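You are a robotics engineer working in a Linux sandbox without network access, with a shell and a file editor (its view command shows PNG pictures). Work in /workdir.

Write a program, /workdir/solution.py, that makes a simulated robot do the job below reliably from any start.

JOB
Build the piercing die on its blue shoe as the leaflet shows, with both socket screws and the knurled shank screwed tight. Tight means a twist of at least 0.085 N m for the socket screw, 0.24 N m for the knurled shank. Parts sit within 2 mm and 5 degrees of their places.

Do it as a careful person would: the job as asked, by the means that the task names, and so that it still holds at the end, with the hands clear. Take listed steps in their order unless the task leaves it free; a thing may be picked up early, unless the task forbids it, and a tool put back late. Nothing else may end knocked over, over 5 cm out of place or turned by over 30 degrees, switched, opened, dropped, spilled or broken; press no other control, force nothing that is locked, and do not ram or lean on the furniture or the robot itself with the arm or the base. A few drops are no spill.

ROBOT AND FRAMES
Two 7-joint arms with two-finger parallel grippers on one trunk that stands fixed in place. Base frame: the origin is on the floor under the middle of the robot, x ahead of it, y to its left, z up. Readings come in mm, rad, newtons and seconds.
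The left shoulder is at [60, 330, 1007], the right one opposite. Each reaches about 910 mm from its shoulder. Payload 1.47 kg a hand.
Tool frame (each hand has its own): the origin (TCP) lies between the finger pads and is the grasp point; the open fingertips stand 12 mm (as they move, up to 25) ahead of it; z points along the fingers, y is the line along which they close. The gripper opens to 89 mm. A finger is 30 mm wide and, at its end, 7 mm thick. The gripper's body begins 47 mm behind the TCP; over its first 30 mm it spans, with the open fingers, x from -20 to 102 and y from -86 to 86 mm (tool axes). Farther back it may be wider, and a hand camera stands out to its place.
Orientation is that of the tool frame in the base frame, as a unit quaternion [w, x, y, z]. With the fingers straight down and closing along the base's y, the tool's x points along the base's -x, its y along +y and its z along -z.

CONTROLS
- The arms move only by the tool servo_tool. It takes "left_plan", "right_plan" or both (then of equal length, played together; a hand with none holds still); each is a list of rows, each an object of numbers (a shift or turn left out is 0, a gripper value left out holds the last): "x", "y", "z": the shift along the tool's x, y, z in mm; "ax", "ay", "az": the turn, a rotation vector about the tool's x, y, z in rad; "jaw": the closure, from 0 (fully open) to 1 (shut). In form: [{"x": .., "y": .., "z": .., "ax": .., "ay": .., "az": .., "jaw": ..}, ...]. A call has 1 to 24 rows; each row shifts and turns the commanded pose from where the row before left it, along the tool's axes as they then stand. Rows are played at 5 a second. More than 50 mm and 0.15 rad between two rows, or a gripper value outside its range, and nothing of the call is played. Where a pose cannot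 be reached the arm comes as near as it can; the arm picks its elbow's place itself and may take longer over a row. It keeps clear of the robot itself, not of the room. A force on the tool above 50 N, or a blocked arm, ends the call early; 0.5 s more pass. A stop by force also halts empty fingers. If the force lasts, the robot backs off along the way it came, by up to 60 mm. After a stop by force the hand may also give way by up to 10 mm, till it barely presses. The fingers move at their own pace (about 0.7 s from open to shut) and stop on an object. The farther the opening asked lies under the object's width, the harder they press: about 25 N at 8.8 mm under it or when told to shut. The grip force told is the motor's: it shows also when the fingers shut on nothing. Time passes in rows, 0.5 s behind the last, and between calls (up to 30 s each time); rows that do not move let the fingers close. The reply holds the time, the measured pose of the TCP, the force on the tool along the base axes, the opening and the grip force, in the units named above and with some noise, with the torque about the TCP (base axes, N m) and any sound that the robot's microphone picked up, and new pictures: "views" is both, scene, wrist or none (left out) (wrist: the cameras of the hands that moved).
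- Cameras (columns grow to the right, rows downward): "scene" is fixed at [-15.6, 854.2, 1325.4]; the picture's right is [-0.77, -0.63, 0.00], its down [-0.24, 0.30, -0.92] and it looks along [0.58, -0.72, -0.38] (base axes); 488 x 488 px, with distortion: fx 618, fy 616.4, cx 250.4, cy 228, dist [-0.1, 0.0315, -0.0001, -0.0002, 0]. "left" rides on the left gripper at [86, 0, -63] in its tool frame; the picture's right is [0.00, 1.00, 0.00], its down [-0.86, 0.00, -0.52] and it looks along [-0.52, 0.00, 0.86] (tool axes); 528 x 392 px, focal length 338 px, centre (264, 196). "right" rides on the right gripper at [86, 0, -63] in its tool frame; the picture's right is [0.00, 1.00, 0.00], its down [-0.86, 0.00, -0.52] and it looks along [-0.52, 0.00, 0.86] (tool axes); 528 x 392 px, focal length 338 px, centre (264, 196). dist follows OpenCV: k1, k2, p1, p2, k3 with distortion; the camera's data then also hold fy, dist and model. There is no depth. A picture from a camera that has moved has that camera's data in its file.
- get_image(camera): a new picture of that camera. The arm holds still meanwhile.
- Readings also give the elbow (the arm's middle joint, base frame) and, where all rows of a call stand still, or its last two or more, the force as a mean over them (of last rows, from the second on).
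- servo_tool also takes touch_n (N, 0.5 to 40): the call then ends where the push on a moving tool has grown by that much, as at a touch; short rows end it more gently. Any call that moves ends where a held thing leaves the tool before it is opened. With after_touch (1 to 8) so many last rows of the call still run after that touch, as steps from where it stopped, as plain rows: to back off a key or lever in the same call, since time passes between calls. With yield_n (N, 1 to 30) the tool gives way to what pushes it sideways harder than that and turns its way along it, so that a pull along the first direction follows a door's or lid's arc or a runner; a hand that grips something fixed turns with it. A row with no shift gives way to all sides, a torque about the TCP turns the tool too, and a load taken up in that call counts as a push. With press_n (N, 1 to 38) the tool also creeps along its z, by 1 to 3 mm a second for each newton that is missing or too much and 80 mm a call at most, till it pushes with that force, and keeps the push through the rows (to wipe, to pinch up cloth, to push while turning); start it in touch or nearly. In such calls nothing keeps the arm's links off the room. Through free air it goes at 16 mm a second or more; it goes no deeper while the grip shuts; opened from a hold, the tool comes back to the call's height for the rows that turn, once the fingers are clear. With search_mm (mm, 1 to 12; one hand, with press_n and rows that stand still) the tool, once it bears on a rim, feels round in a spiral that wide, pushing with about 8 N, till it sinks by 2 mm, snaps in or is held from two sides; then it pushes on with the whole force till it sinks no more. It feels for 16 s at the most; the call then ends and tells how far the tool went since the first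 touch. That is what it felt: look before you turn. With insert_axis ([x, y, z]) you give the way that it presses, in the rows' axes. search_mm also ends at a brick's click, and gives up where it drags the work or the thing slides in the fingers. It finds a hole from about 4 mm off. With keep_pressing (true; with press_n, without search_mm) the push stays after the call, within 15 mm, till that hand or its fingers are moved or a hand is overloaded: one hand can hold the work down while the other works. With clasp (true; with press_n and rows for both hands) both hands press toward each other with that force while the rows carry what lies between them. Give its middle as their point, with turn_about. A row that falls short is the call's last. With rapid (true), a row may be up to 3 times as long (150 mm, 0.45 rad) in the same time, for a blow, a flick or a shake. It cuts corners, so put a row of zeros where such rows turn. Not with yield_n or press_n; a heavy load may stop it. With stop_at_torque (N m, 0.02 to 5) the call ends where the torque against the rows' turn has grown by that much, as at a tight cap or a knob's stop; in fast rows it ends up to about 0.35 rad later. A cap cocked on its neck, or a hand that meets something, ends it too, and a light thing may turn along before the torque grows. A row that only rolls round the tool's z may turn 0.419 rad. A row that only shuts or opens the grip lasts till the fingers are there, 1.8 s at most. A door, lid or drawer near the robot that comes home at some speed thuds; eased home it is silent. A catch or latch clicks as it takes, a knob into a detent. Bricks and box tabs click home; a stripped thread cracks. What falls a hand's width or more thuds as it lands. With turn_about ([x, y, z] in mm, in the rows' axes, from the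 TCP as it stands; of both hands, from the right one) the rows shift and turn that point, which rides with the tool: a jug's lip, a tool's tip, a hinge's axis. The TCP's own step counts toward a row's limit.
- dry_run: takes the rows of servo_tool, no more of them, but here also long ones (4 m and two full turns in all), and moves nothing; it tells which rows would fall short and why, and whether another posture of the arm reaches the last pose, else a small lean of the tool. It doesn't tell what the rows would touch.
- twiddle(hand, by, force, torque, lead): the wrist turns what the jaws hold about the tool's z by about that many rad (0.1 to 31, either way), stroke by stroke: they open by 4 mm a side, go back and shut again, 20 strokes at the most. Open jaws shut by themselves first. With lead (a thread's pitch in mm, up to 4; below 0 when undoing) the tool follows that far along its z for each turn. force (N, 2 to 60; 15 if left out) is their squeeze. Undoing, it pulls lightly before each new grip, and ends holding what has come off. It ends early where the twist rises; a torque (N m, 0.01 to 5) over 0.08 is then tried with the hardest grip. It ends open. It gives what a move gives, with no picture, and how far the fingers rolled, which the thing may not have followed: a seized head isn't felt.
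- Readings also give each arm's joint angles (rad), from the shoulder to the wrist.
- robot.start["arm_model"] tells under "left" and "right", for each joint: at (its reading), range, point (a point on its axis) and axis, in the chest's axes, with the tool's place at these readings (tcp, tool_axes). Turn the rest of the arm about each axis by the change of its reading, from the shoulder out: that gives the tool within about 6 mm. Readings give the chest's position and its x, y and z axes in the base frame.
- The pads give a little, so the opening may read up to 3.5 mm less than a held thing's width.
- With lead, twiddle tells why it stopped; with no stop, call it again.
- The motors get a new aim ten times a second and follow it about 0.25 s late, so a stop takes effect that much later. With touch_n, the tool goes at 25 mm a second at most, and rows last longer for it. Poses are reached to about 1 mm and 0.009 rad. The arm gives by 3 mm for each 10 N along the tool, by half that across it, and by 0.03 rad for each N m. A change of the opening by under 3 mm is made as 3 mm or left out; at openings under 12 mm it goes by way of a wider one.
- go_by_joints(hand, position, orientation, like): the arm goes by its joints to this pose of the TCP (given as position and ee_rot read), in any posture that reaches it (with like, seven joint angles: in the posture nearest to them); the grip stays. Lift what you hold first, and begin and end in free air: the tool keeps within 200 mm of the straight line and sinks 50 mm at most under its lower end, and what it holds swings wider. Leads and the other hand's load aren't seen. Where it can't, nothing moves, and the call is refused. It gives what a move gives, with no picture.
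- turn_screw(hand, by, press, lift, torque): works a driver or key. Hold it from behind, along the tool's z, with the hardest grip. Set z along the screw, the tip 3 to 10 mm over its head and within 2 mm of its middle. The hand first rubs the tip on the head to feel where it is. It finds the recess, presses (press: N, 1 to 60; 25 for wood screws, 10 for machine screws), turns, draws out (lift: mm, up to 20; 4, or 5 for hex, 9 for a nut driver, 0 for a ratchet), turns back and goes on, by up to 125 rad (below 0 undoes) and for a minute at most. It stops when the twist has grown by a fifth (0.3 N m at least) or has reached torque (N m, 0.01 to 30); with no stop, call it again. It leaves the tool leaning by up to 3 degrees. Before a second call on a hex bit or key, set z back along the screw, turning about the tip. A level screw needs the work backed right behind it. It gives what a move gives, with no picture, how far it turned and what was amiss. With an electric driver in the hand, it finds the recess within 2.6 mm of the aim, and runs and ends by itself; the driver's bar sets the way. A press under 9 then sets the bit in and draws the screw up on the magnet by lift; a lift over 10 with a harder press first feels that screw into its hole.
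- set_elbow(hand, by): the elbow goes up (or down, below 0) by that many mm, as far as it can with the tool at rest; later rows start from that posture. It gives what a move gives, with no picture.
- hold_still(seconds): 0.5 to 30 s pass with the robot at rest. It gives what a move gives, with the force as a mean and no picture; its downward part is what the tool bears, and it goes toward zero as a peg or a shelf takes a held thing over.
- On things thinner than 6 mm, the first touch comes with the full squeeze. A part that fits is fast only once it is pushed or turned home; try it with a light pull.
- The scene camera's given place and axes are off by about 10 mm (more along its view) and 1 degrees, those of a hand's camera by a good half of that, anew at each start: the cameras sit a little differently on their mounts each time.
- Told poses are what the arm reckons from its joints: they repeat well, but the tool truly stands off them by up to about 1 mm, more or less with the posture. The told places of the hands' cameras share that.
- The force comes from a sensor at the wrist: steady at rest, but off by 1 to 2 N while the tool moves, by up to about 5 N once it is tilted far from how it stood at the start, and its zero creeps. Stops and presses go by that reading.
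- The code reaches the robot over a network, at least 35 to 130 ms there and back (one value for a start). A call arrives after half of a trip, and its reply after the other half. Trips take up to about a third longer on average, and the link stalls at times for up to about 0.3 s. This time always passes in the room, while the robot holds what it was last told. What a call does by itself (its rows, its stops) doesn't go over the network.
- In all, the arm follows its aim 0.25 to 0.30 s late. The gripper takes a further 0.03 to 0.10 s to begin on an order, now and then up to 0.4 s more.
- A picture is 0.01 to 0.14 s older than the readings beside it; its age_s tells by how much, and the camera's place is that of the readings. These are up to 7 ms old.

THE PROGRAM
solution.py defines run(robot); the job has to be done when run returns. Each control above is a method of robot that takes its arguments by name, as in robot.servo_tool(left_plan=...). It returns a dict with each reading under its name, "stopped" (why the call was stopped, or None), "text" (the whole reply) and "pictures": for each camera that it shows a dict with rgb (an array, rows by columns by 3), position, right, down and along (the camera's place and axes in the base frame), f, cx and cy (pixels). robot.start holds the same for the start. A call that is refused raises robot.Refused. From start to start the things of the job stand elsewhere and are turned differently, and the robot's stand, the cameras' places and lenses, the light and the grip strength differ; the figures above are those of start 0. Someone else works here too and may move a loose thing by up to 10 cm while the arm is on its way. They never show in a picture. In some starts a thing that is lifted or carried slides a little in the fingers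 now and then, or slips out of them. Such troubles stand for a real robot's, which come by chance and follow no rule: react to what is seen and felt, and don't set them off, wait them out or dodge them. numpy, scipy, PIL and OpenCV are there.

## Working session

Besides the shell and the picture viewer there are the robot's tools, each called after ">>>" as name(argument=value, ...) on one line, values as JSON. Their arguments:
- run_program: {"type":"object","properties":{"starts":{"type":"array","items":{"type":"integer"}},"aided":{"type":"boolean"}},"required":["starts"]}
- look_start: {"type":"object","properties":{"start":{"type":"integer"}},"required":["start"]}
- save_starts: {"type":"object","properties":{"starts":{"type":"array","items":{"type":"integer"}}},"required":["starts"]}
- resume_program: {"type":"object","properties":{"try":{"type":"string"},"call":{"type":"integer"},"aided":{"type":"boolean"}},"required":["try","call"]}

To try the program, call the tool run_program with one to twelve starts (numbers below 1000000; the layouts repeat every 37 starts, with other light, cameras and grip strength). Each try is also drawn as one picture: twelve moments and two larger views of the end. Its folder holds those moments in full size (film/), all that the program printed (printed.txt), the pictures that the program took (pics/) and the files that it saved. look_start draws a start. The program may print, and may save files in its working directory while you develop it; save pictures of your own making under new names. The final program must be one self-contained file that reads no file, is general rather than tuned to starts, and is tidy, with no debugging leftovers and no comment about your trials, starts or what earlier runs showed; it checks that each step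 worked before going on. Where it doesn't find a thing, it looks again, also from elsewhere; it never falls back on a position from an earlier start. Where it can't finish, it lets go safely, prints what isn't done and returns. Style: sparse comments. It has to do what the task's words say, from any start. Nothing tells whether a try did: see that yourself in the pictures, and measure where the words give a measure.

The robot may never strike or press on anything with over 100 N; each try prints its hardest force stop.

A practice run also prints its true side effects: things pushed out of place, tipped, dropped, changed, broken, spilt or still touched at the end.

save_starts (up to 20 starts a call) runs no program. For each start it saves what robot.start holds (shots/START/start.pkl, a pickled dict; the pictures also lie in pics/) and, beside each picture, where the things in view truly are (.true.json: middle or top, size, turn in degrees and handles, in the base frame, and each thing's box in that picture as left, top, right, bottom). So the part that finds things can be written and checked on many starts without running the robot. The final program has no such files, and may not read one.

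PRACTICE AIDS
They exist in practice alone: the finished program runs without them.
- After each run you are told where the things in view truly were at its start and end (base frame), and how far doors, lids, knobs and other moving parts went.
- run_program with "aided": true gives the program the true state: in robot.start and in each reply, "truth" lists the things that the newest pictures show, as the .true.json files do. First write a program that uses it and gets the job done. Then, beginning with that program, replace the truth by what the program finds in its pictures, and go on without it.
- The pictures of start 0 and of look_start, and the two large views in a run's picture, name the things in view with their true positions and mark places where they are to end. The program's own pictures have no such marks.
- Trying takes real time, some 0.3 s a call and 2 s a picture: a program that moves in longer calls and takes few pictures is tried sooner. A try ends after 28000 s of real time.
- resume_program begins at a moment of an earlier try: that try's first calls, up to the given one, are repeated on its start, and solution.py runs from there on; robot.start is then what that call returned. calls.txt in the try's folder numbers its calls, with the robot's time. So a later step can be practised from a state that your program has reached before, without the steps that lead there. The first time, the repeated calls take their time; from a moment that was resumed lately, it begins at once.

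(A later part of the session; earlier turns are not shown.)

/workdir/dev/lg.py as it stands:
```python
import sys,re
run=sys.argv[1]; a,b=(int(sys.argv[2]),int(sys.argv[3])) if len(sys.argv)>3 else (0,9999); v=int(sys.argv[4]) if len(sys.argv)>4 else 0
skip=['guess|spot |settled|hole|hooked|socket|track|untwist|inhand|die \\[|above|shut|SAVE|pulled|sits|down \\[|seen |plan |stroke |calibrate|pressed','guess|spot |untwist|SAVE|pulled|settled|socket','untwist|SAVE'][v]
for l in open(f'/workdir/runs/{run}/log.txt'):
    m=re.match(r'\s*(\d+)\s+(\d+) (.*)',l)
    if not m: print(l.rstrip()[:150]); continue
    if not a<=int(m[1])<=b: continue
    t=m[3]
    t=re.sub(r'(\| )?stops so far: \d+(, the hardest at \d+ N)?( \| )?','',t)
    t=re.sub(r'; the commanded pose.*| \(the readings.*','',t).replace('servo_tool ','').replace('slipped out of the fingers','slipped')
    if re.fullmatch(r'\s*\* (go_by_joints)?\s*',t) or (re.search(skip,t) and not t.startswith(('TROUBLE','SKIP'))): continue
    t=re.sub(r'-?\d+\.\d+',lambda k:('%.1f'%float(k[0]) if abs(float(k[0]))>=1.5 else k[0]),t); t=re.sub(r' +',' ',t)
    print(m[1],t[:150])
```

```bash
cd /workdir; cat dev/src/60_tow.py dev/src/70_job.py dev/hooks.py dev/modes.py
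```

```text
# ---------------------------------------------------------------- the long plates

LONG_PLATES = ("punch plate", "backing plate")
HOLE, PLATE_END, BAR = 85.0, 105.0, 63.0


def hook_pose(point, heading):
    """The pose at which the shut fingertips' corner hangs in the pillar hole that opens at the point."""
    R = pointing(heading, 45)
    return point - UP * 6.4 - R @ [-15, 0, fingertip(0)], R


def underside(bar, u):
    """The height of a plate's underside at u along it, while the rest's outer bar is at `bar` along it."""
    return REST_HEIGHT * (PLATE_END - u) / (PLATE_END - bar) if bar > -PLATE_END else 0.0


class Towing(Hands):
    """The long plates lie beyond the reach of a grasp, so they are first drawn to the free bench beside the racks
    with a fingertip in a pillar hole. `end` is 1 for the outer hole and -1 for the inner one, which pushes."""

    def nearest_rest(self, p):
        return min((part for part in self.loose if part.kind == "rest"), key=lambda rest: distance(rest.p, p),
                   default=None)

    def rest_under(self, plate):
        rest = self.nearest_rest(plate.p)
        raised = plate.middle[2] - plate.shape.height / 2 > self.z + 2.5
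        return rest if rest and raised and (abs((rest.p - plate.p) @ plate.R)[:2] < [175, 45]).all() else None

    def bar(self, plate):
        """Where along the plate the outer bar of its rest is."""
        rest = self.rest_under(plate)
        return BAR + (rest.p - plate.p)[:2] @ unit(plate.R[:2, 0]) if rest else -2 * PLATE_END

    def trails(self, plate, end):
        """Yields paths of the hole, each with the plate's directions along it for two ways of trailing."""
        side = np.sign(plate.R[1, 0])
        s = np.arange(0, 430 if end > 0 else 150, 10.0)
        shapes = (product((-45, -28, -14, 0, 10, 20, 32), (50, 110, 170, 230), (0, 30, 60)) if end > 0
                  else product((-8, 0, 8), [999], [0]))
        for veer, run, bend in shapes:
            angles = np.radians(plate.yaw + side * ((bend + veer) * np.clip((s - run) / 90, 0, 1) - veer))
            steps = 10 * np.stack([np.cos(angles), np.sin(angles), 0 * s], 1)
            path = plate.at(HOLE * end, 0, 0) * [1, 1, 0] + np.cumsum(steps, 0) - steps[0]
            along = [np.tile(unit(plate.R[:, 0] * [1, 1, 0]), (2, 1))]
            for step in steps[1:]:
                along.append(unit(along[-1] * [[130], [190]] + end * step))
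            yield path, np.array(along)

    def best_drag(self, arm, plate, source, end):
        """The margin, the poses of the hook and the plate's last pose for the best way to drag it."""
        rest = self.rest_under(plate)
        relief, points = Relief(self.things(source, rest), self.z), self.cloud(source)
        outline = rectangle(210, 46, 0, 3, 8)[:, :3]
        first_bar, back, options = self.bar(plate), max(925, plate.cloud()[:, 0].max() + 12), []
        for path, along in self.trails(plate, end):
            middles = path[:, None] - end * HOLE * along
            rim = (middles[:, :, None] + along[:, :, None] * outline[:, :1]
                   + np.cross(UP, along)[:, :, None] * outline[:, 1:2])
            room = np.min([relief.room(rim), back - rim[..., 0], 610 - abs(rim[..., 1] - self.shoe.p[1])], (0, 2, 3))
            # Where the plate starts in a tight spot, it only must not get into a tighter one.
            tight = np.logical_and.accumulate((room < 6) & (room > room[0] - 3))
            room = np.minimum.accumulate(np.maximum(room, np.maximum(10 - 5 * np.arange(len(path)), 4 * tight)))
            bars = first_bar - np.cumsum([0, *(np.diff(middles[:, 0], axis=0) * along[1:, 0]).sum(1)])
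            for n in range(3, len(path), 3 if end > 0 else 2):
                if room[n] > 1 and not tight[n] and (bars[n] < -135 if end > 0 else bars[n] > -88 and abs(bars[n]) > 12):
                    last = plate.moved(middles[n].mean(0) + UP * self.z, spin(bearing(along[n].sum(0))))
                    if end < 0:
                        last.p[2] += underside(min(bars[n], 0), 0)
                        last.R = last.R @ rot([0, (bars[n] < 0) * REST_HEIGHT / (PLATE_END - bars[n]), 0])
                    margin = min(room[n], 10)
                    if end > 0:
                        margin = min(margin, self.ease(last, points, [arm]))
                    bonus = min(room[n], 25) / 8 - n / 12 - 1.5 * np.linalg.norm(unit(path[1] - path[0]) - along[0, 0])
                    options.append((margin, bonus, path[:n + 1], bars[:n + 1], last))
        best = (-np.inf, -np.inf, None, None)
        for margin, bonus, path, bars, last in sorted(options, key=lambda option: -option[0] - option[1])[:24]:
            if margin + bonus <= best[0] + best[1] or best[0] > 9:
                break
            # The hook tips the plate off the bar before it would tip by itself.
            tipped = np.clip(((38 if end > 0 else -10) - bars) / 25, 0, 1)
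            heights = [REST_HEIGHT + share * (underside(min(bar, 13), HOLE * end) - REST_HEIGHT)
                       for bar, share in zip(bars, tipped)]
            holes = path + UP * (self.z + plate.shape.height + np.array(heights))[:, None]
            holes[0] = plate.at(HOLE * end, 0, plate.shape.height)
            ways = [[hook_pose(hole, arm.radial(holes[0]) + aside) for hole in holes] for aside in range(-60, 61, 12)]
            hand, poses = max(((min(self.merit(arm, *pose, 0, points) for pose in way[::3] + way[-1:]), way)
                               for way in ways), key=lambda option: option[0])
            margin = min(margin, hand)
            if end < 0 and margin > 0 and margin + bonus > best[0] + best[1]:
                margin = min(margin, self.best_drag(arm, last, source, 1)[0])
            if margin + bonus > best[0] + best[1]:
                best = (margin, bonus, poses, last)
        return best[0], best[2], best[3]

    def pull(self, arm, poses, on_rest, zero):
        """Draws the hooked plate along. A hard push at first tips it over the bar, so that the rest stays behind."""
        poses = [(np.array([*p[:2], arm.p[2]]), R) for p, R in poses]
        for force, step, part in ((20 if on_rest else 5, 4, poses[1:8]), (5, 10.5, poses[8:])):
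            for first in range(0, len(part), 16):
                stretch = [(np.array([*p[:2], arm.p[2]]), R) for p, R in part[first:first + 16]]
                done = arm.press(force + zero, *[{}] * (3 * (step == 4)), *stretch, step=step)
                log("pulled", done, arm.pose()[0] - stretch[-1][0], arm.read("ft_force"))
                if not done:
                    return

    def tow(self, plate):
        """Drags a plate once toward where it can be grasped. Returns where to look for it, or None if it can't."""
        arm, rest = self.nearer_arm(plate.p), self.rest_under(plate)
        outward = plate if plate.R[1, 0] * arm.sign > 0 else plate.moved(R=plate.R @ spin(180))
        end, (margin, poses, last) = 1, self.best_drag(arm, outward, plate, 1)
        if margin < 7:
            other = (outward, -1) if rest else (outward.moved(R=outward.R @ spin(180)), 1)
            drag = self.best_drag(arm, other[0], plate, other[1])
            if drag[0] > margin + 1:
                (outward, end), (margin, poses, last) = other, drag
        if margin < 0:
            return None
        log("tow", plate.kind, end, round(margin, 1), len(poses), round(heading_of(poses[0][1])), last.p, round(last.yaw))
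        p, R = poses[0]
        self.travel(arm, p + UP * 55, R, OPEN, look=True)
        view, seen = arm.view(), outward
        for reaches in ((9, 6, 4), (3, 2, 1.5, 1.5)):
            seen = fit(seen, [view], FLAT, reaches, self.things(plate))
        shift = seen.at(HOLE * end, 0, 0) - outward.at(HOLE * end, 0, 0)
        log("hole", shift, round(seen.score, 2), view, seen)
        if seen.score < 0.5:
            return plate.middle
        arm.go(0, {}, {}, (p + shift + UP * 13, R), step=20, settle=2)
        zero = arm.read("ft_force")[2]
        arm.follow((p + shift - UP * 5, R), step=3, touch_n=4, free=False)
        log("hooked", arm.pose()[0] - p - shift, arm.read("ft_force"), zero)
        near = plate.middle
        if arm.pose()[0][2] < p[2] + 3.5:
            shift = arm.pose()[0] - p
            poses = [(q + shift, R) for q, _ in poses]
            self.astray += [home for home in self.homes if rest and self.nearest_rest(home.p) is rest]
            if end > 0:
                self.pull(arm, poses, bool(rest), zero)
            else:
                arm.follow(*poses[1:], touch_n=20, free=False)
            near = last.middle + level(arm.p - poses[-1][0])
        arm.rise(35, step=8)
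        return near

    def bring_within_reach(self, kind):
        plate = self.locate(kind)
        for _ in range(6):
            if self.ease(plate, self.cloud(plate)) > 1.5:
                return plate
            rest, near = self.rest_under(plate), self.tow(plate)
            plate = self.find_anew(plate, self.shove(plate) if near is None else near)
            if rest and plate.p[2] > self.z + 2.5:
                # The rest still bears the plate, so it cannot be far from the plate's middle.
                leeway = 60 if plate.lean < 2 else 165
                along = (rest.p - plate.p) @ plate.R[:, 0]
                rest.p = rest.p + level(plate.R[:, 0]) * (np.clip(along, -leeway, leeway) - along)
        raise Trouble(f"the {kind} cannot be brought within reach")

    def put_back(self, home):
        """Looks whether a rest came along with its plate, and if so carries it back."""
        for _ in range(3):
            rest = self.nearest_rest(home.p)
            try:
                rest = self.find_anew(rest)
            except Trouble:
                self.loose.append(rest)
                raise
            log("rest", rest.p - home.p, round(wrap(rest.yaw - home.yaw, 180)))
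            if distance(rest.p, home.p) < 40 and abs(wrap(rest.yaw - home.yaw, 180)) < 22:
                return
            places = [Place(home.moved(home.p + [dx, dy, 0], home.R @ spin(turn)), (0, 180), self.z, 0, 4)
                      for dx, dy, turn in product((0, -20), (0, -15, 15), (0, -10, 10))]
            plan = self.plan(rest, places[:1]) or self.plan(rest, places)
            if plan and self.take(*plan[:1], rest, *plan[1:3], sure=True):
                self.set_down(plan[0], plan[3])
                self.loose.append(plan[0].dropped)
                plan[0].dropped = None
        raise Trouble("a plate's rest is out of place")

    def tidy_rests(self):
        for home in dict.fromkeys(self.astray):
            rest = self.nearest_rest(home.p)
            if all(self.rest_under(part) is not rest for part in self.loose if part.kind in LONG_PLATES):
                try:
                    self.put_back(home)
                    self.astray = [other for other in self.astray if other is not home]
                except Trouble as trouble:
                    log("TROUBLE", trouble)


# ---------------------------------------------------------------- the job

# The leaflet's steps: kind, and each seat as a place on the shoe and a height over its underside.
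STEPS = [
    ("dowel", [(-46, -12, 6), (46, 12, 6)]),
    ("die block", [(0, 0, 22)]),
    ("bush", [(-19, 0, 22), (19, 0, 22)]),
    ("stripper", [(0, 0, 37)]),
    ("screw", [(-46, 12, 17), (46, -12, 17)]),
    ("pillar", [(-85, 0, 6), (85, 0, 6)]),
    ("spring", [(-85, 0, 22), (85, 0, 22)]),
    ("punch plate", [(0, 0, 72)]),
    ("punch", [(-19, 0, 44), (19, 0, 44)]),
    ("backing plate", [(0, 0, 82)]),
    ("shank", [(0, 0, 75)]),
]
# How proud a threaded part stands at first and how many turns it takes; the fingers' depth and tilts;
# the torque to aim for and the least that will do, in N m.
Thread = namedtuple("Thread", "proud turns depth tilts torque least")
THREADS = {"screw": Thread(4.5, 4.1, 4.9, (10, 14), 0.125, 0.095),
           "shank": Thread(7.5, 4.1, 22, (3, 7, 12), 0.32, 0.26)}


class Job(Towing):
    def fetch(self, place):
        """Gets a part for the place into a hand; one that lies awkwardly is first moved elsewhere.

        Returns that arm, or None if the part has fallen into its place.
        """
        kind, misses = place.part.kind, 0
        for _ in range(10):
            part = self.locate(kind)
            if distance(part.p, place.part.p) < 3 and part.lean < 3:
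                self.forget(part)
                return None
            if kind in LONG_PLATES:
                part = self.bring_within_reach(kind)
            plan = misses < 3 and (self.plan(part, [place]) or self.plan(part, list(self.free_places(part))))
            if not plan:
                self.find_anew(part, self.shove(part))
                misses = 0
                continue
            arm, grasp, turned, goal = plan
            if not self.take(arm, part, grasp, turned, sure=misses > 0):
                misses = misses + 1 if distance(self.find_anew(part).middle, part.middle) < 4 else 0
            elif goal is place:
                return arm
            else:
                self.set_down(arm, goal)
        raise Trouble(f"the {kind} could not be taken")

    def install(self, seat):
        self.aim = seat
        proud = THREADS[seat.kind].proud if seat.kind in THREADS else 0.0
        place = self.seat(seat)
        for arm in self.arms:
            self.unload(arm)
        arm = self.fetch(place)
        if arm:
            left = self.insert(arm, place, proud)
            if left > 2.5 and not proud and seat.kind != "spring":
                self.drive_home(arm, seat, left)
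            self.check_seated(arm, seat)
        self.built.append(seat)

    def persist(self, action, *arguments, attempts=5):
        for left in reversed(range(attempts)):
            try:
                return action(*arguments)
            except Trouble as trouble:
                log("TROUBLE", trouble)
                if not left:
                    raise

    def build(self):
        if not dev_load(self):
            self.persist(self.survey, attempts=2)
            if dev(self): return
            # The backing plate's way out is barred once the die stands tall.
            self.persist(self.bring_within_reach, "backing plate", attempts=2)
            self.tidy_rests()
        for kind, seats in STEPS:
            if sum(p.kind == kind for p in self.built) == len(seats): continue
            for local in seats[sum(p.kind == kind for p in self.built):]:
                dev_save(self)
                self.persist(self.install, Part(kind, self.shoe.at(*local), self.shoe.R))
            # Drawing one screw down eases the other, so each is gone over again.
            for part in self.built[-len(seats):] * len(seats) if kind in THREADS else ():
                self.persist(self.tighten, part, THREADS[kind], attempts=3)
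            if kind in LONG_PLATES:
                self.tidy_rests()
            self.steps_done += 1

    def withdraw(self):
        for action, arm in product((self.unload, self.park), self.arms):
            try:
                action(arm)
            except (Trouble, self.robot.Refused) as trouble:
                print(f"The {arm.side} hand is not clear: {trouble}.")


def run(robot):
    job = Job(robot)
    try:
        job.build()
    except (Trouble, robot.Refused) as trouble:
        print(f"Stopped: {trouble}. Not done:", ", ".join(kind for kind, _ in STEPS[job.steps_done:]) + ".")
    job.withdraw()
    if job.astray:
        print("Not done: a plate's rest may be out of its place.")


# ---- development hooks
import pickle as _pickle, time as _time, traceback as _tb
np.set_printoptions(precision=2, suppress=True, linewidth=200)
_L = open("log.txt", "w")
_REC = []
_STATE = {"t": 0, "n": 0, "truth": {}}
def log(*a):
    txt = [x for x in a if not isinstance(x, (View, Part))]
    views = [x for x in a if isinstance(x, View)]
    tag = ""
    if views:
        v = views[0]
        _REC.append(dict(tag=" ".join(str(x) for x in txt[:2])[:24], rgb=v.rgb, focal=v.focal, centre=v.centre, tool_R=v.tool_R, tcp=v.tcp, width=v.width, mount=v.mount.copy(), truth=_STATE["truth"], mat=_STATE.get("mat"),
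                         parts=[(x.kind, x.p.copy(), x.R.copy()) for x in a if isinstance(x, Part)]))
        tag = "#%d" % (len(_REC) - 1)
    print("%4d %5.0f" % (_STATE["n"], _STATE["t"]), *[round(float(x), 2) if isinstance(x, float) else x for x in txt], tag, file=_L, flush=True)
_TAB = np.array([[829.0, -161.0], [879.0, -156.0], [836.0, -220.0], [858.0, -197.0], [884.0, -129.0], [817.0, -126.0], [822.0, -173.0], [861.0, -209.0], [817.0, -202.0], [844.0, -174.0], [813.0, -225.0], [820.0, -224.0], [816.0, -213.0], [800.0, -166.0], [846.0, -163.0], [870.0, -193.0], [828.0, -206.0], [853.0, -161.0], [855.0, -199.0], [840.0, -170.0], [862.0, -207.0], [821.0, -174.0], [850.0, -210.0], [865.0, -179.0], [859.0, -181.0], [872.0, -133.0], [829.0, -147.0], [853.0, -169.0], [833.0, -189.0], [867.0, -183.0], [851.0, -204.0], [824.0, -220.0], [859.0, -191.0], [837.0, -154.0], [850.0, -179.0], [849.0, -211.0], [831.0, -174.0]])
_NAMES = {"dowel": "dowel", "die block": "die block", "bush": "bush", "stripper": "stripper", "screw": "screw", "pillar": "pillar", "spring": "spring", "punch plate": "punch plate", "punch": "piercing", "backing plate": "backing", "shank": "shank", "rest": "rest"}
def truth(kind):
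    t = _STATE["truth"]
    t = t.get("things", []) if isinstance(t, dict) else t
    return "T" + str([[round(c) for c in x["centre"]] + [round(x.get("yaw", 0)), round(x.get("tilt", 0))] for x in t if _NAMES[kind] in x["name"]]).replace(" ", "")
def dev_mode(name): return _STATE.get("layout") in MODES.get(name, ())
def dev(job):
    b = [p for p in job.loose if p.kind == "backing plate"]
    _STATE["layout"] = int(np.linalg.norm(_TAB - b[0].p[:2], axis=1).argmin()) if b else -1
    _STATE["mat"] = job.mat
    log("layout", _STATE["layout"], __import__("os").getcwd())
    if dev_mode("drop"):
        job.persist(job.bring_within_reach, "backing plate", attempts=2); job.tidy_rests()
        drop_test(job); return True
    if "experiment" in globals() and not dev_mode("full"):
        experiment(job); return True
    return False
def dev_torque(arm, arc, half, width, torque, kind):
    if not dev_mode("torque"): return
    for k in (1.3, 1.7, 2.2, 3.0):
        arm.go(width + 7, {}, *arc(wrap(heading_of(arm.R) - arm.radial(arm.p)), half, 20)[1:], rapid=True)
        arm.follow(0, *arc(half, half - 60, 4)[1:], free=False, settle=0, stop_at_torque=torque * k)
        log("TORQUE", round(torque * k, 2), arm.stopped_by("torque grew"), round(half - wrap(heading_of(arm.R) - arm.radial(arm.p))), arm.read("torque"), truth(kind))
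        if not arm.stopped_by("torque grew"): break
def _state(o): return {k: v for k, v in o.__dict__.items() if k not in ("robot", "arms", "left", "right", "take", "seat", "hover")}
def _plain(x):
    if isinstance(x, Part): return ("Part", x.kind, x.p, x.R)
    if isinstance(x, Chain): return ("Chain", x.__dict__)
    if isinstance(x, list): return [_plain(v) for v in x]
    if isinstance(x, dict): return {k: _plain(v) for k, v in x.items() if k != "pictures"}
    return x
def _rich(x):
    if isinstance(x, tuple) and x and isinstance(x[0], str) and x[0] == "Part": return Part(*x[1:])
    if isinstance(x, tuple) and x and isinstance(x[0], str) and x[0] == "Chain":
        c = Chain.__new__(Chain); c.__dict__.update(x[1]); return c
    if isinstance(x, list): return [_rich(v) for v in x]
    if isinstance(x, dict): return {k: _rich(v) for k, v in x.items()}
    return x
_SAVES = {}
def dev_save(job):
    _SAVES[_STATE["n"]] = _pickle.dumps(_plain([_state(job), _state(job.left), _state(job.right), _STATE.get("layout")]))
    _pickle.dump(_SAVES, open("saves.pkl", "wb"))
    log("SAVE", _STATE["n"], len(job.built), "joints", job.left.read("joint angles"), job.right.read("joint angles"))
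def dev_load(job):
    if not RESUME: return False
    j, l, r, _STATE["layout"] = _rich(_pickle.loads(_pickle.load(open("/workdir/runs/%s/saves.pkl" % RESUME[0], "rb"))[RESUME[1]]))
    job.__dict__.update(j); job.left.__dict__.update(l); job.right.__dict__.update(r); _STATE["n"] = RESUME[1]; _STATE["mat"] = job.mat
    return True
def drop_test(job):
    """releases parts in motion during the carry"""
    rnd = np.random.default_rng(_STATE["layout"] + SEED)
    take, hover = job.take, job.hover
    counts = dict(DROPS)
    def hovering(arm, place):
        if counts.get(arm.held.kind, 0) > 0 and not _STATE.get("justdropped"):
            counts[arm.held.kind] -= 1; _STATE["justdropped"] = True
            _STATE["inject"] = (arm.side, int(rnd.integers(2, 9)), float(max(0, 1 - (arm.width + 5) / OPEN)))
        try: return hover(arm, place)
        finally: _STATE["inject"] = None
    job.hover = hovering
    for kind, seats in STEPS:
        if kind in SKIP: continue
        for local in seats:
            _STATE["justdropped"] = False
            dev_save(job)
            try:
                job.persist(job.install, Part(kind, job.shoe.at(*local), job.shoe.R), attempts=4)
            except Trouble as t:
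                log("SKIP", kind, t)
                for arm in job.arms: arm.dropped = None
        if kind in LONG_PLATES: job.tidy_rests()
class _Spy:
    def __init__(s, r):
        s._r = r; s.start = r.start; s.Refused = r.Refused
        if RESUME: s.start = {**_pickle.load(open("/workdir/shots/0/start.pkl", "rb")), **r.start}
    def __getattr__(s, k):
        f = getattr(s._r, k)
        def g(**kw):
            inj = _STATE.get("inject")
            if inj and k == "servo_tool" and inj[0] + "_plan" in kw:
                rows = kw[inj[0] + "_plan"]; n = min(inj[1], len(rows) - 1)
                rows = [dict(x) for x in rows[:n + 2]]; rows[n]["jaw"] = inj[2]
                r = f(**{inj[0] + "_plan": rows}); _STATE["inject"] = None
                log("DROP row", n, r[inj[0] + "_position"], r["stopped"])
                r["stopped"] = "left the tool"
            else:
                r = f(**kw)
            _STATE["n"] += 1
            if "t" in r: _STATE["t"] = r["t"]
            if r.get("truth") is not None: _STATE["truth"] = r["truth"]
            ex = [l for l in r.get("text", "").split("\n") if l and not l.startswith(("stops so far", "t:", "left_", "right_", "chest", "truth")) and "joints allow" not in l and "picture" not in l[:30]]
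            if ex and k != "get_image" and "changed by as much" not in ex[0] and "torque grew" not in ex[0]: log("  *", k, " | ".join(ex)[:420])
            return r
        return g
_run = run
def run(robot):
    t0 = _time.time()
    try:
        _run(_Spy(robot))
    except Exception:
        log(_tb.format_exc()); print(_tb.format_exc()[-600:])
    log("end real", _time.time() - t0, "cpu", _time.process_time())
    _pickle.dump(_REC, open("rec.pkl", "wb"))

MODES = {"drop": range(37)}
SEED = 1
RESUME = None
DROPS = {"die block": 1, "stripper": 1, "pillar": 2, "spring": 1, "punch plate": 1, "backing plate": 1, "shank": 1}
SKIP = ("screw", "bush", "punch")
```

```bash
cd /workdir; ls runs | tr '\n' ' '; ls runs/017_start11 2>/dev/null || ls runs/017*; cat dev/t12.py; sed -n 1,200p dev/mock.py; cat dev/lay.py
```

```text
003_start0 004_start0 005_start0 006_start0 006_start1 006_start11 006_start2 006_start21 006_start3 006_start4 006_start5 006_start6 006_start7 006_start8 006_start9 007_start13 007_start16 007_start19 007_start27 007_start28 007_start34 007_start5 007_start6 008_start0 008_start13 008_start16 008_start5 009_start0 009_start1 009_start2 009_start3 010_start0 010_start11 010_start12 010_start17 010_start2 010_start21 010_start29 010_start3 010_start4 010_start5 010_start7 010_start8 011_start0 011_start1 011_start2 011_start3 012_start0 012_start1 012_start4 012_start5 013_start0 013_start1 013_start2 013_start3 014_start0 014_start1 014_start2 014_start3 015_start0 015_start1 015_start2 015_start3 016_start4 016_start5 016_start6 016_start7 017_start10 017_start11 017_start8 017_start9 calls.txt
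film
film.png
log.txt
pics
printed.txt
rec.pkl
saves.pkl
solution.py
import mock, core, time
from mock import *
G=core.__dict__
MSG=[]
def _log(*a):
    if a[0] in('plan','strokes','TROUBLE','tow','untwist') and VERB: print('  ',*[x for x in a if not isinstance(x,(Part,View))])
    if a[0]=='TROUBLE': MSG.append(str(a[1]))
    if a[0]=='plan' and len(a)>5 and min(a[-2:])<4: MSG.append(f'{a[1]} {a[-2]:.0f} {a[-1]:.0f}')
G['log']=_log
def _fit(part,*a,**k):
    r=part.moved(); r.score=0.8; return r
G['fit']=_fit
class Bot:
    def __init__(s,J):
        s.q={}; s.sw=0; s.J=J; s.t=0; s.n=0; s.pose={}; s.w={'left':88.8,'right':88.8}; s.str=0
        for a in J.arms:
            s.pose[a.side]=(np.array([540,410.*a.sign,980]),pointing(0,15)); a.robot=s; s.q[a.side]=a.natural(*s.pose[a.side])
        for a in J.arms: a.reply=s.reply(); a.resync(); a.parked=True
    def reply(s,stopped=None):
        r={'stopped':stopped,'text':'','t':s.t}
        for k,(p,R) in s.pose.items():
            x,y,z,w=Rotation.from_matrix(R).as_quat()
            r.update({k+'_joint angles':s.q[k],k+'_position':p,k+'_ee_rot':[w,x,y,z],k+'_width':s.w[k],k+'_ft_force':[0,0,0],k+'_torque':[0,0,1.0*bool(stopped)],k+'_grasp_force':0})
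        return r
    def servo_tool(s,left_plan=None,right_plan=None,**o):
        side='left' if left_plan else 'right'; rows=left_plan or right_plan; assert 1<=len(rows)<=24
        arm=getattr(s.J,side); p,R=s.pose[side]; s.n+=1; s.t+=0.65; k=3 if o.get('rapid') else 1
        fr=sys._getframe(1); names=[]
        while fr: names.append(fr.f_code.co_name); fr=fr.f_back
        if 'stop_at_torque' in o and sys._getframe(2).f_locals['part'].turns>4: s.t+=1; s.w[side]=GRIPS[s.kind].width; return s.reply('torque grew')
        pts=s.J.cloud() if 'travel' in names or 'park' in names else None
        for row in rows:
            d=np.array([row.get(c,0) for c in('x','y','z')]); t=np.array([row.get(c,0) for c in('ax','ay','az')])
            assert np.linalg.norm(d)<=50*k and np.linalg.norm(t)<=0.15*k,row
            q=arm.chain.track(s.q[side],[(p,R),(p+R@d,R@rot(t))])
            if q is None:
                MSG.append(f'SHORT {s.kind} {names[2:5]}'); s.pose[side]=(p,R); r=s.reply(); r['text']='out of reach'; return r
            s.q[side]=q
            p=p+R@d; R=R@rot(t); s.t+=max(0.2,np.linalg.norm(d)/25 if 'touch_n' in o else 0)
            if 'jaw' in row:
                s.w[side]=88.8*(1-row['jaw']); s.t+=0.3
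                if row['jaw']==1 and('take' in names or 'tighten' in names): s.w[side]=GRIPS['rest' if 'put_back' in names else s.kind].width
            if arm.spare_reach(p,R)<0: MSG.append(f'reach {s.kind} {names[2:4]} {arm.spare_reach(p,R):.0f}')
            if abs(arm.roll(p,R))>165: MSG.append(f'roll {s.kind}')
            if pts is not None and np.linalg.norm((R@d)[:2])>1:
                c=arm.clearance(p,R,s.w[side],pts)
                if c<8: MSG.append(f'clear {s.kind} {c:.0f}')
        s.pose[side]=(p,R); stop=None
        if ('tow' in names and o.get('touch_n')==4) or 'press_home' in names and 'touch_n' in o: s.pose[side]=(p+UP*5,R); stop='touch'
        return s.reply(stop)
def _gbj(s,hand,position,orientation,like):
    arm=getattr(s.J,hand); w,x,y,z=orientation; R=Rotation.from_quat([x,y,z,w]).as_matrix(); q=np.array(like); p=np.array(position)
    for _ in range(40): q,m=arm.chain.step(q,p,R)
    if m>0.005: MSG.append('swing miss')
    s.q[hand]=q; s.pose[hand]=(p,R); s.t+=3; s.n+=1; s.sw+=1; return s.reply()
Bot.go_by_joints=_gbj
Arm.view=lambda s:None
def _search(s,kind,near):
    s.look_round(near)
    if kind=='rest':
        h=min(s.homes,key=lambda h:distance(h.p,near)); first=not hasattr(h,'seen') and MOVE; h.seen=1
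        s.next=h.moved(h.p+np.sign(h.p[1]+50)*abs(h.R[1,1])/h.R[1,1]*h.R[:,1]*(MOVE if first else 0))
    s.loose.insert(0,s.next); return s.next
MOVE=int(sys.argv[2]) if len(sys.argv)>2 else 0
Bench.search=_search
_bd=Towing.best_drag
_tow=Towing.tow
def tow(s,plate):
    arm=s.nearer_arm(plate.p); outward = plate if plate.R[1, 0] * arm.sign > 0 else plate.moved(R=plate.R @ spin(180))
    m,_,last=s.best_drag(arm,outward,plate,1)
    if m<7 and s.rest_under(plate):
        push=s.best_drag(arm,outward,plate,-1)
        if push[0]>m+1: last=push[2]; MSG.append('PUSH '+plate.kind)
    s.next=last; return _tow(s,plate)
Towing.tow=tow
Job.survey=lambda s:None
_inst=Job.install
def inst(s,seat): s.robot.kind=seat.kind; _inst(s,seat)
Job.install=inst
if __name__=='__main__':
  S=eval(sys.argv[1]); VERB=len(S)==1
  for s in S:
    J=job(s); B=J.robot=Bot(J); B.kind='tow'; MSG.clear(); t=time.time()
    for k,n in(('spring',2),('bush',2)):
        while sum(p.kind==k for p in J.loose)<n: J.loose.append(Part(k,[540+30*len(J.loose)%90,-420+(k=='bush')*40,740])); MSG.append('added')
    if not any(p.kind=='shank' for p in J.loose): print('?')
    try: J.build()
    except Trouble as e: MSG.append('FAIL '+str(e))
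    print(s,'t=%.0f n=%d sw=%d cpu %.0f'%(B.t,B.n,B.sw,time.time()-t),list(dict.fromkeys(MSG))[:9],flush=True)
from core import *
from lay import things, racks
import pickle
NAMES={'die block':'die block','stripper bridge':'stripper','punch plate':'punch plate','backing plate':'backing plate','die spring':'spring','die bush':'bush'}
class R0:
    start=pickle.load(open('/workdir/shots/0/start.pkl','rb'))
def job(s):
    J=Job(R0); D=things(s); K=racks(D)
    J.shoe=Part('shoe',[710,-50,740],spin(-90))
    for side,k in(('left','L'),('right','R')):
        r=Part('rack',[*K[k][:2],740],spin(K[k][2])); J.racks[side]=r
        J.loose+=[Part(kind,r.at(u,v,z),r.R) for kind,u,v,z in RACKS[side]]
    for n,k in NAMES.items():
        for p in D.get(n,[]):
            z=13 if 'plate' in k else 0
            J.loose.append(Part(k,[p[0],p[1],740+z],spin(p[2])))
            if z: J.homes.append(Part('rest',[p[0],p[1],740],spin(p[2]+90))); J.loose.append(J.homes[-1].moved())
    return J
import json,glob,numpy as np,pickle
def things(s):
    T={}
    for f in glob.glob(f'/workdir/shots/{s}/pics/*.true.json'):
        for t in json.load(open(f))['things']:
            T[(t['name'],tuple(t['centre']))]=t
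    D={}
    for k,t in T.items(): D.setdefault(k[0],[]).append(t['centre'][:2]+[t['yaw']])
    return D
def racks(D):
    out={}
    P=np.array(D['guide pillar']); a=np.radians(P[0,2]); v=np.array([-np.sin(a),np.cos(a)])
    out['L']=list(P[:,:2].mean(0)-30*v)+[P[0,2]]
    P=np.array(D['piercing punch']); a=np.radians(P[0,2]); u=np.array([np.cos(a),np.sin(a)]); v=np.array([-np.sin(a),np.cos(a)])
    out['R']=list(P[:,:2].mean(0)+30*v+22.5*u)+[P[0,2]]
    return out
if __name__=='__main__':
    import cv2
    ims=[]
    for s in range(37):
        D=things(s); K=racks(D)
        im=np.full((460//2*1+10,800//2,3),255,'u1')
        def px(x,y): return (int((380-y)/2),int((960-x)/2))
        def box(c,l,w,col):
            a=np.radians(c[2]); u=np.array([np.cos(a),np.sin(a)]); v=np.array([-u[1],u[0]])
            cv2.polylines(im,[np.array([px(*(np.array(c[:2])+i*l/2*u+j*w/2*v)) for i,j in((1,1),(1,-1),(-1,-1),(-1,1))])],True,col,1,cv2.LINE_AA)
        box([710,-50,-90],230,100,(0,0,255)); box(K['L'],135,100,(200,120,0)); box(K['R'],135,100,(200,120,0))
        box(D['punch plate'][0],210,46,(120,120,120)); box(D['backing plate'][0],210,46,(0,0,0))
        box(D['die block'][0],116,48,(120,120,120)); box(D['stripper bridge'][0],116,48,(200,180,0))
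        a=np.radians(K['R'][2]); u=np.array([np.cos(a),np.sin(a)]); v=np.array([-u[1],u[0]])
        box(list(np.array(K['R'][:2])-30*u+30*v)+[K['R'][2]],58,16,(255,0,0))
        for n,r,c in(('guide pillar',9,(90,90,90)),('die spring',13,(0,160,0)),('die bush',8,(0,0,0)),('steel dowel',4,(90,90,90)),('piercing punch',7,(200,180,0)),('socket screw',5,(0,0,0))):
            for p in D.get(n,[]): cv2.circle(im,px(*p[:2]),int(r/2+.5),c,-1,cv2.LINE_AA)
        cv2.putText(im,str(s),(3,15),0,0.5,(0,0,0)); im[-1]=0; im[:,-1]=0
        ims.append(im)
    from mont import mont
    mont(ims,5,'/workdir/pics/a.png')
```

View /workdir/start0/pics/000_scene.png

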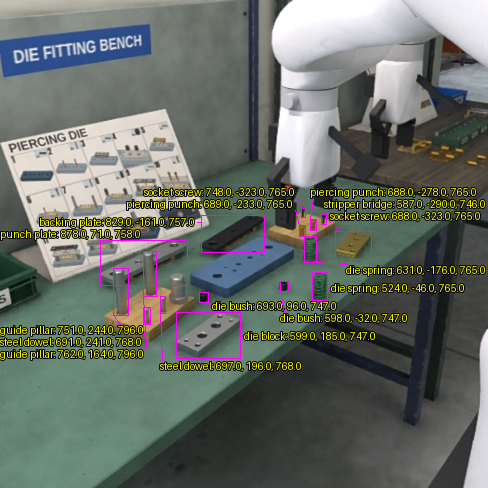

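```bash
cd /workdir/dev; python3 lay.py; python3 lg.py 017_start11 330 520 0 | cut -c1-170 | head -90
```

```text
336 found pillar [757.0 104.8 748.7] [0.99 0.17 0. ] 0.0 T[[757,104,749,-80,90],[755,175,796,-68,0]] 
343 found pillar [756.9 104.9 748.7] [-0.99 -0.17 0. ] 0.0 T[[757,104,749,-80,90],[755,175,796,-68,0]] 
343 shove pillar left [-59.1 -10.2 -0. ] 0.3 10 45 
345 shoved [ 0.88 -0.21 21.9] [-0.5 -0.4 0.3] 
349 found pillar [756.8 104.9 748.7] [-0.99 -0.17 0. ] 0.0 T[[757,104,749,-80,90],[755,175,796,-68,0]] 
355 found pillar [757.4 105.4 748.7] [0.99 0.17 0. ] 0.0 T[[757,104,749,-80,90],[755,175,796,-68,0]] 
361 found pillar [756.8 104.8 748.7] [-0.99 -0.17 0. ] 0.0 T[[757,104,749,-80,90],[755,175,796,-68,0]] 
361 TROUBLE the pillar could not be taken 
361 SKIP pillar the pillar could not be taken 
375 found pillar [757.0 105.1 748.7] [-0.98 -0.17 0. ] 0.0 T[[757,104,749,-80,90],[755,175,796,-68,0]] 
378  * stopped in row 3 (right hand): the force on the tool passed its limit at 50 N
378 TROUBLE the right arm was stopped on its way 
384  * stopped in row 2 (right hand): the force on the tool changed by as much as was asked
388 found pillar [757.6 103.8 748.7] [0.98 0.19 0. ] 0.0 T[[757,104,749,-80,90],[755,176,796,-68,0]] 
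397  * stopped in row 2 (right hand): the force on the tool changed by as much as was asked
401 found pillar [756.9 104.9 748.7] [-0.98 -0.17 0. ] 0.0 T[[757,104,749,-80,90],[754,176,796,-69,0]] 
408  * stopped in row 2 (right hand): the force on the tool changed by as much as was asked
412 found pillar [757.1 104.9 748.7] [-0.98 -0.18 0. ] 0.0 T[[757,104,749,-80,90],[754,176,796,-69,0]] 
412 shove pillar left [-59.1 -10.6 -0. ] 0.3 10 45 
414  * stopped in row 3 (left hand): the force on the tool changed by as much as was asked
414 shoved [ 0.86 -0.62 21.6] [-0.1 -0.8 -0.1] 
418 found pillar [756.9 104.8 748.7] [-0.99 -0.17 0. ] 0.0 T[[757,104,749,-80,90],[754,176,796,-69,0]] 
428  * stopped in row 2 (right hand): the force on the tool changed by as much as was asked
432 found pillar [756.9 104.9 748.7] [-0.99 -0.17 0. ] 0.0 T[[757,104,749,-80,90],[754,176,796,-69,0]] 
439  * stopped in row 2 (right hand): the force on the tool changed by as much as was asked
443 found pillar [757.1 104.7 748.7] [-0.99 -0.17 0. ] 0.0 T[[757,104,749,-80,90],[755,176,796,-69,0]] 
452  * stopped in row 2 (right hand): the force on the tool changed by as much as was asked
456 found pillar [756.8 105.0 748.7] [-0.99 -0.17 0. ] 0.0 T[[757,104,749,-80,90],[754,176,796,-69,0]] 
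456 shove pillar left [-59.1 -10.3 -0. ] 0.3 10 45 
458  * stopped in row 3 (left hand): the force on the tool changed by as much as was asked
458 shoved [ 0.49 -0.31 21.6] [-0.6 -1. 0.8] 
462 found pillar [757.0 104.9 748.7] [-0.99 -0.17 0. ] 0.0 T[[757,104,749,-80,90],[754,176,796,-69,0]] 
465  * stopped in row 3 (right hand): the force on the tool passed its limit at 50 N
465 TROUBLE the right arm was stopped on its way 
471  * stopped in row 2 (right hand): the force on the tool changed by as much as was asked
475 found pillar [757.0 104.9 748.7] [-0.99 -0.17 0. ] 0.0 T[[757,104,749,-80,90],[754,176,796,-69,0]] 
484  * stopped in row 2 (right hand): the force on the tool changed by as much as was asked
488 found pillar [756.9 105.0 748.7] [-0.98 -0.18 0. ] 0.0 T[[757,104,749,-80,90],[754,176,796,-69,0]] 
497  * stopped in row 2 (right hand): the force on the tool changed by as much as was asked
501 found pillar [756.8 104.8 748.7] [-0.98 -0.17 0. ] 0.0 T[[757,104,749,-80,90],[754,176,796,-69,0]] 
501 shove pillar left [-59.1 -10.4 -0. ] 0.3 10 45 
503  * stopped in row 3 (left hand): the force on the tool changed by as much as was asked
503 shoved [ 0.57 -0.49 21.5] [ 0.1 -0.8 0.2] 
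507 found pillar [756.7 104.8 748.7] [-0.99 -0.17 0. ] 0.0 T[[757,104,749,-80,90],[754,176,796,-69,0]] 
516  * stopped in row 2 (right hand): the force on the tool changed by as much as was asked
520 found pillar [756.7 105.0 748.7] [-0.98 -0.17 0. ] 0.0 T[[757,104,749,-80,90],[754,176,796,-69,0]] 
```

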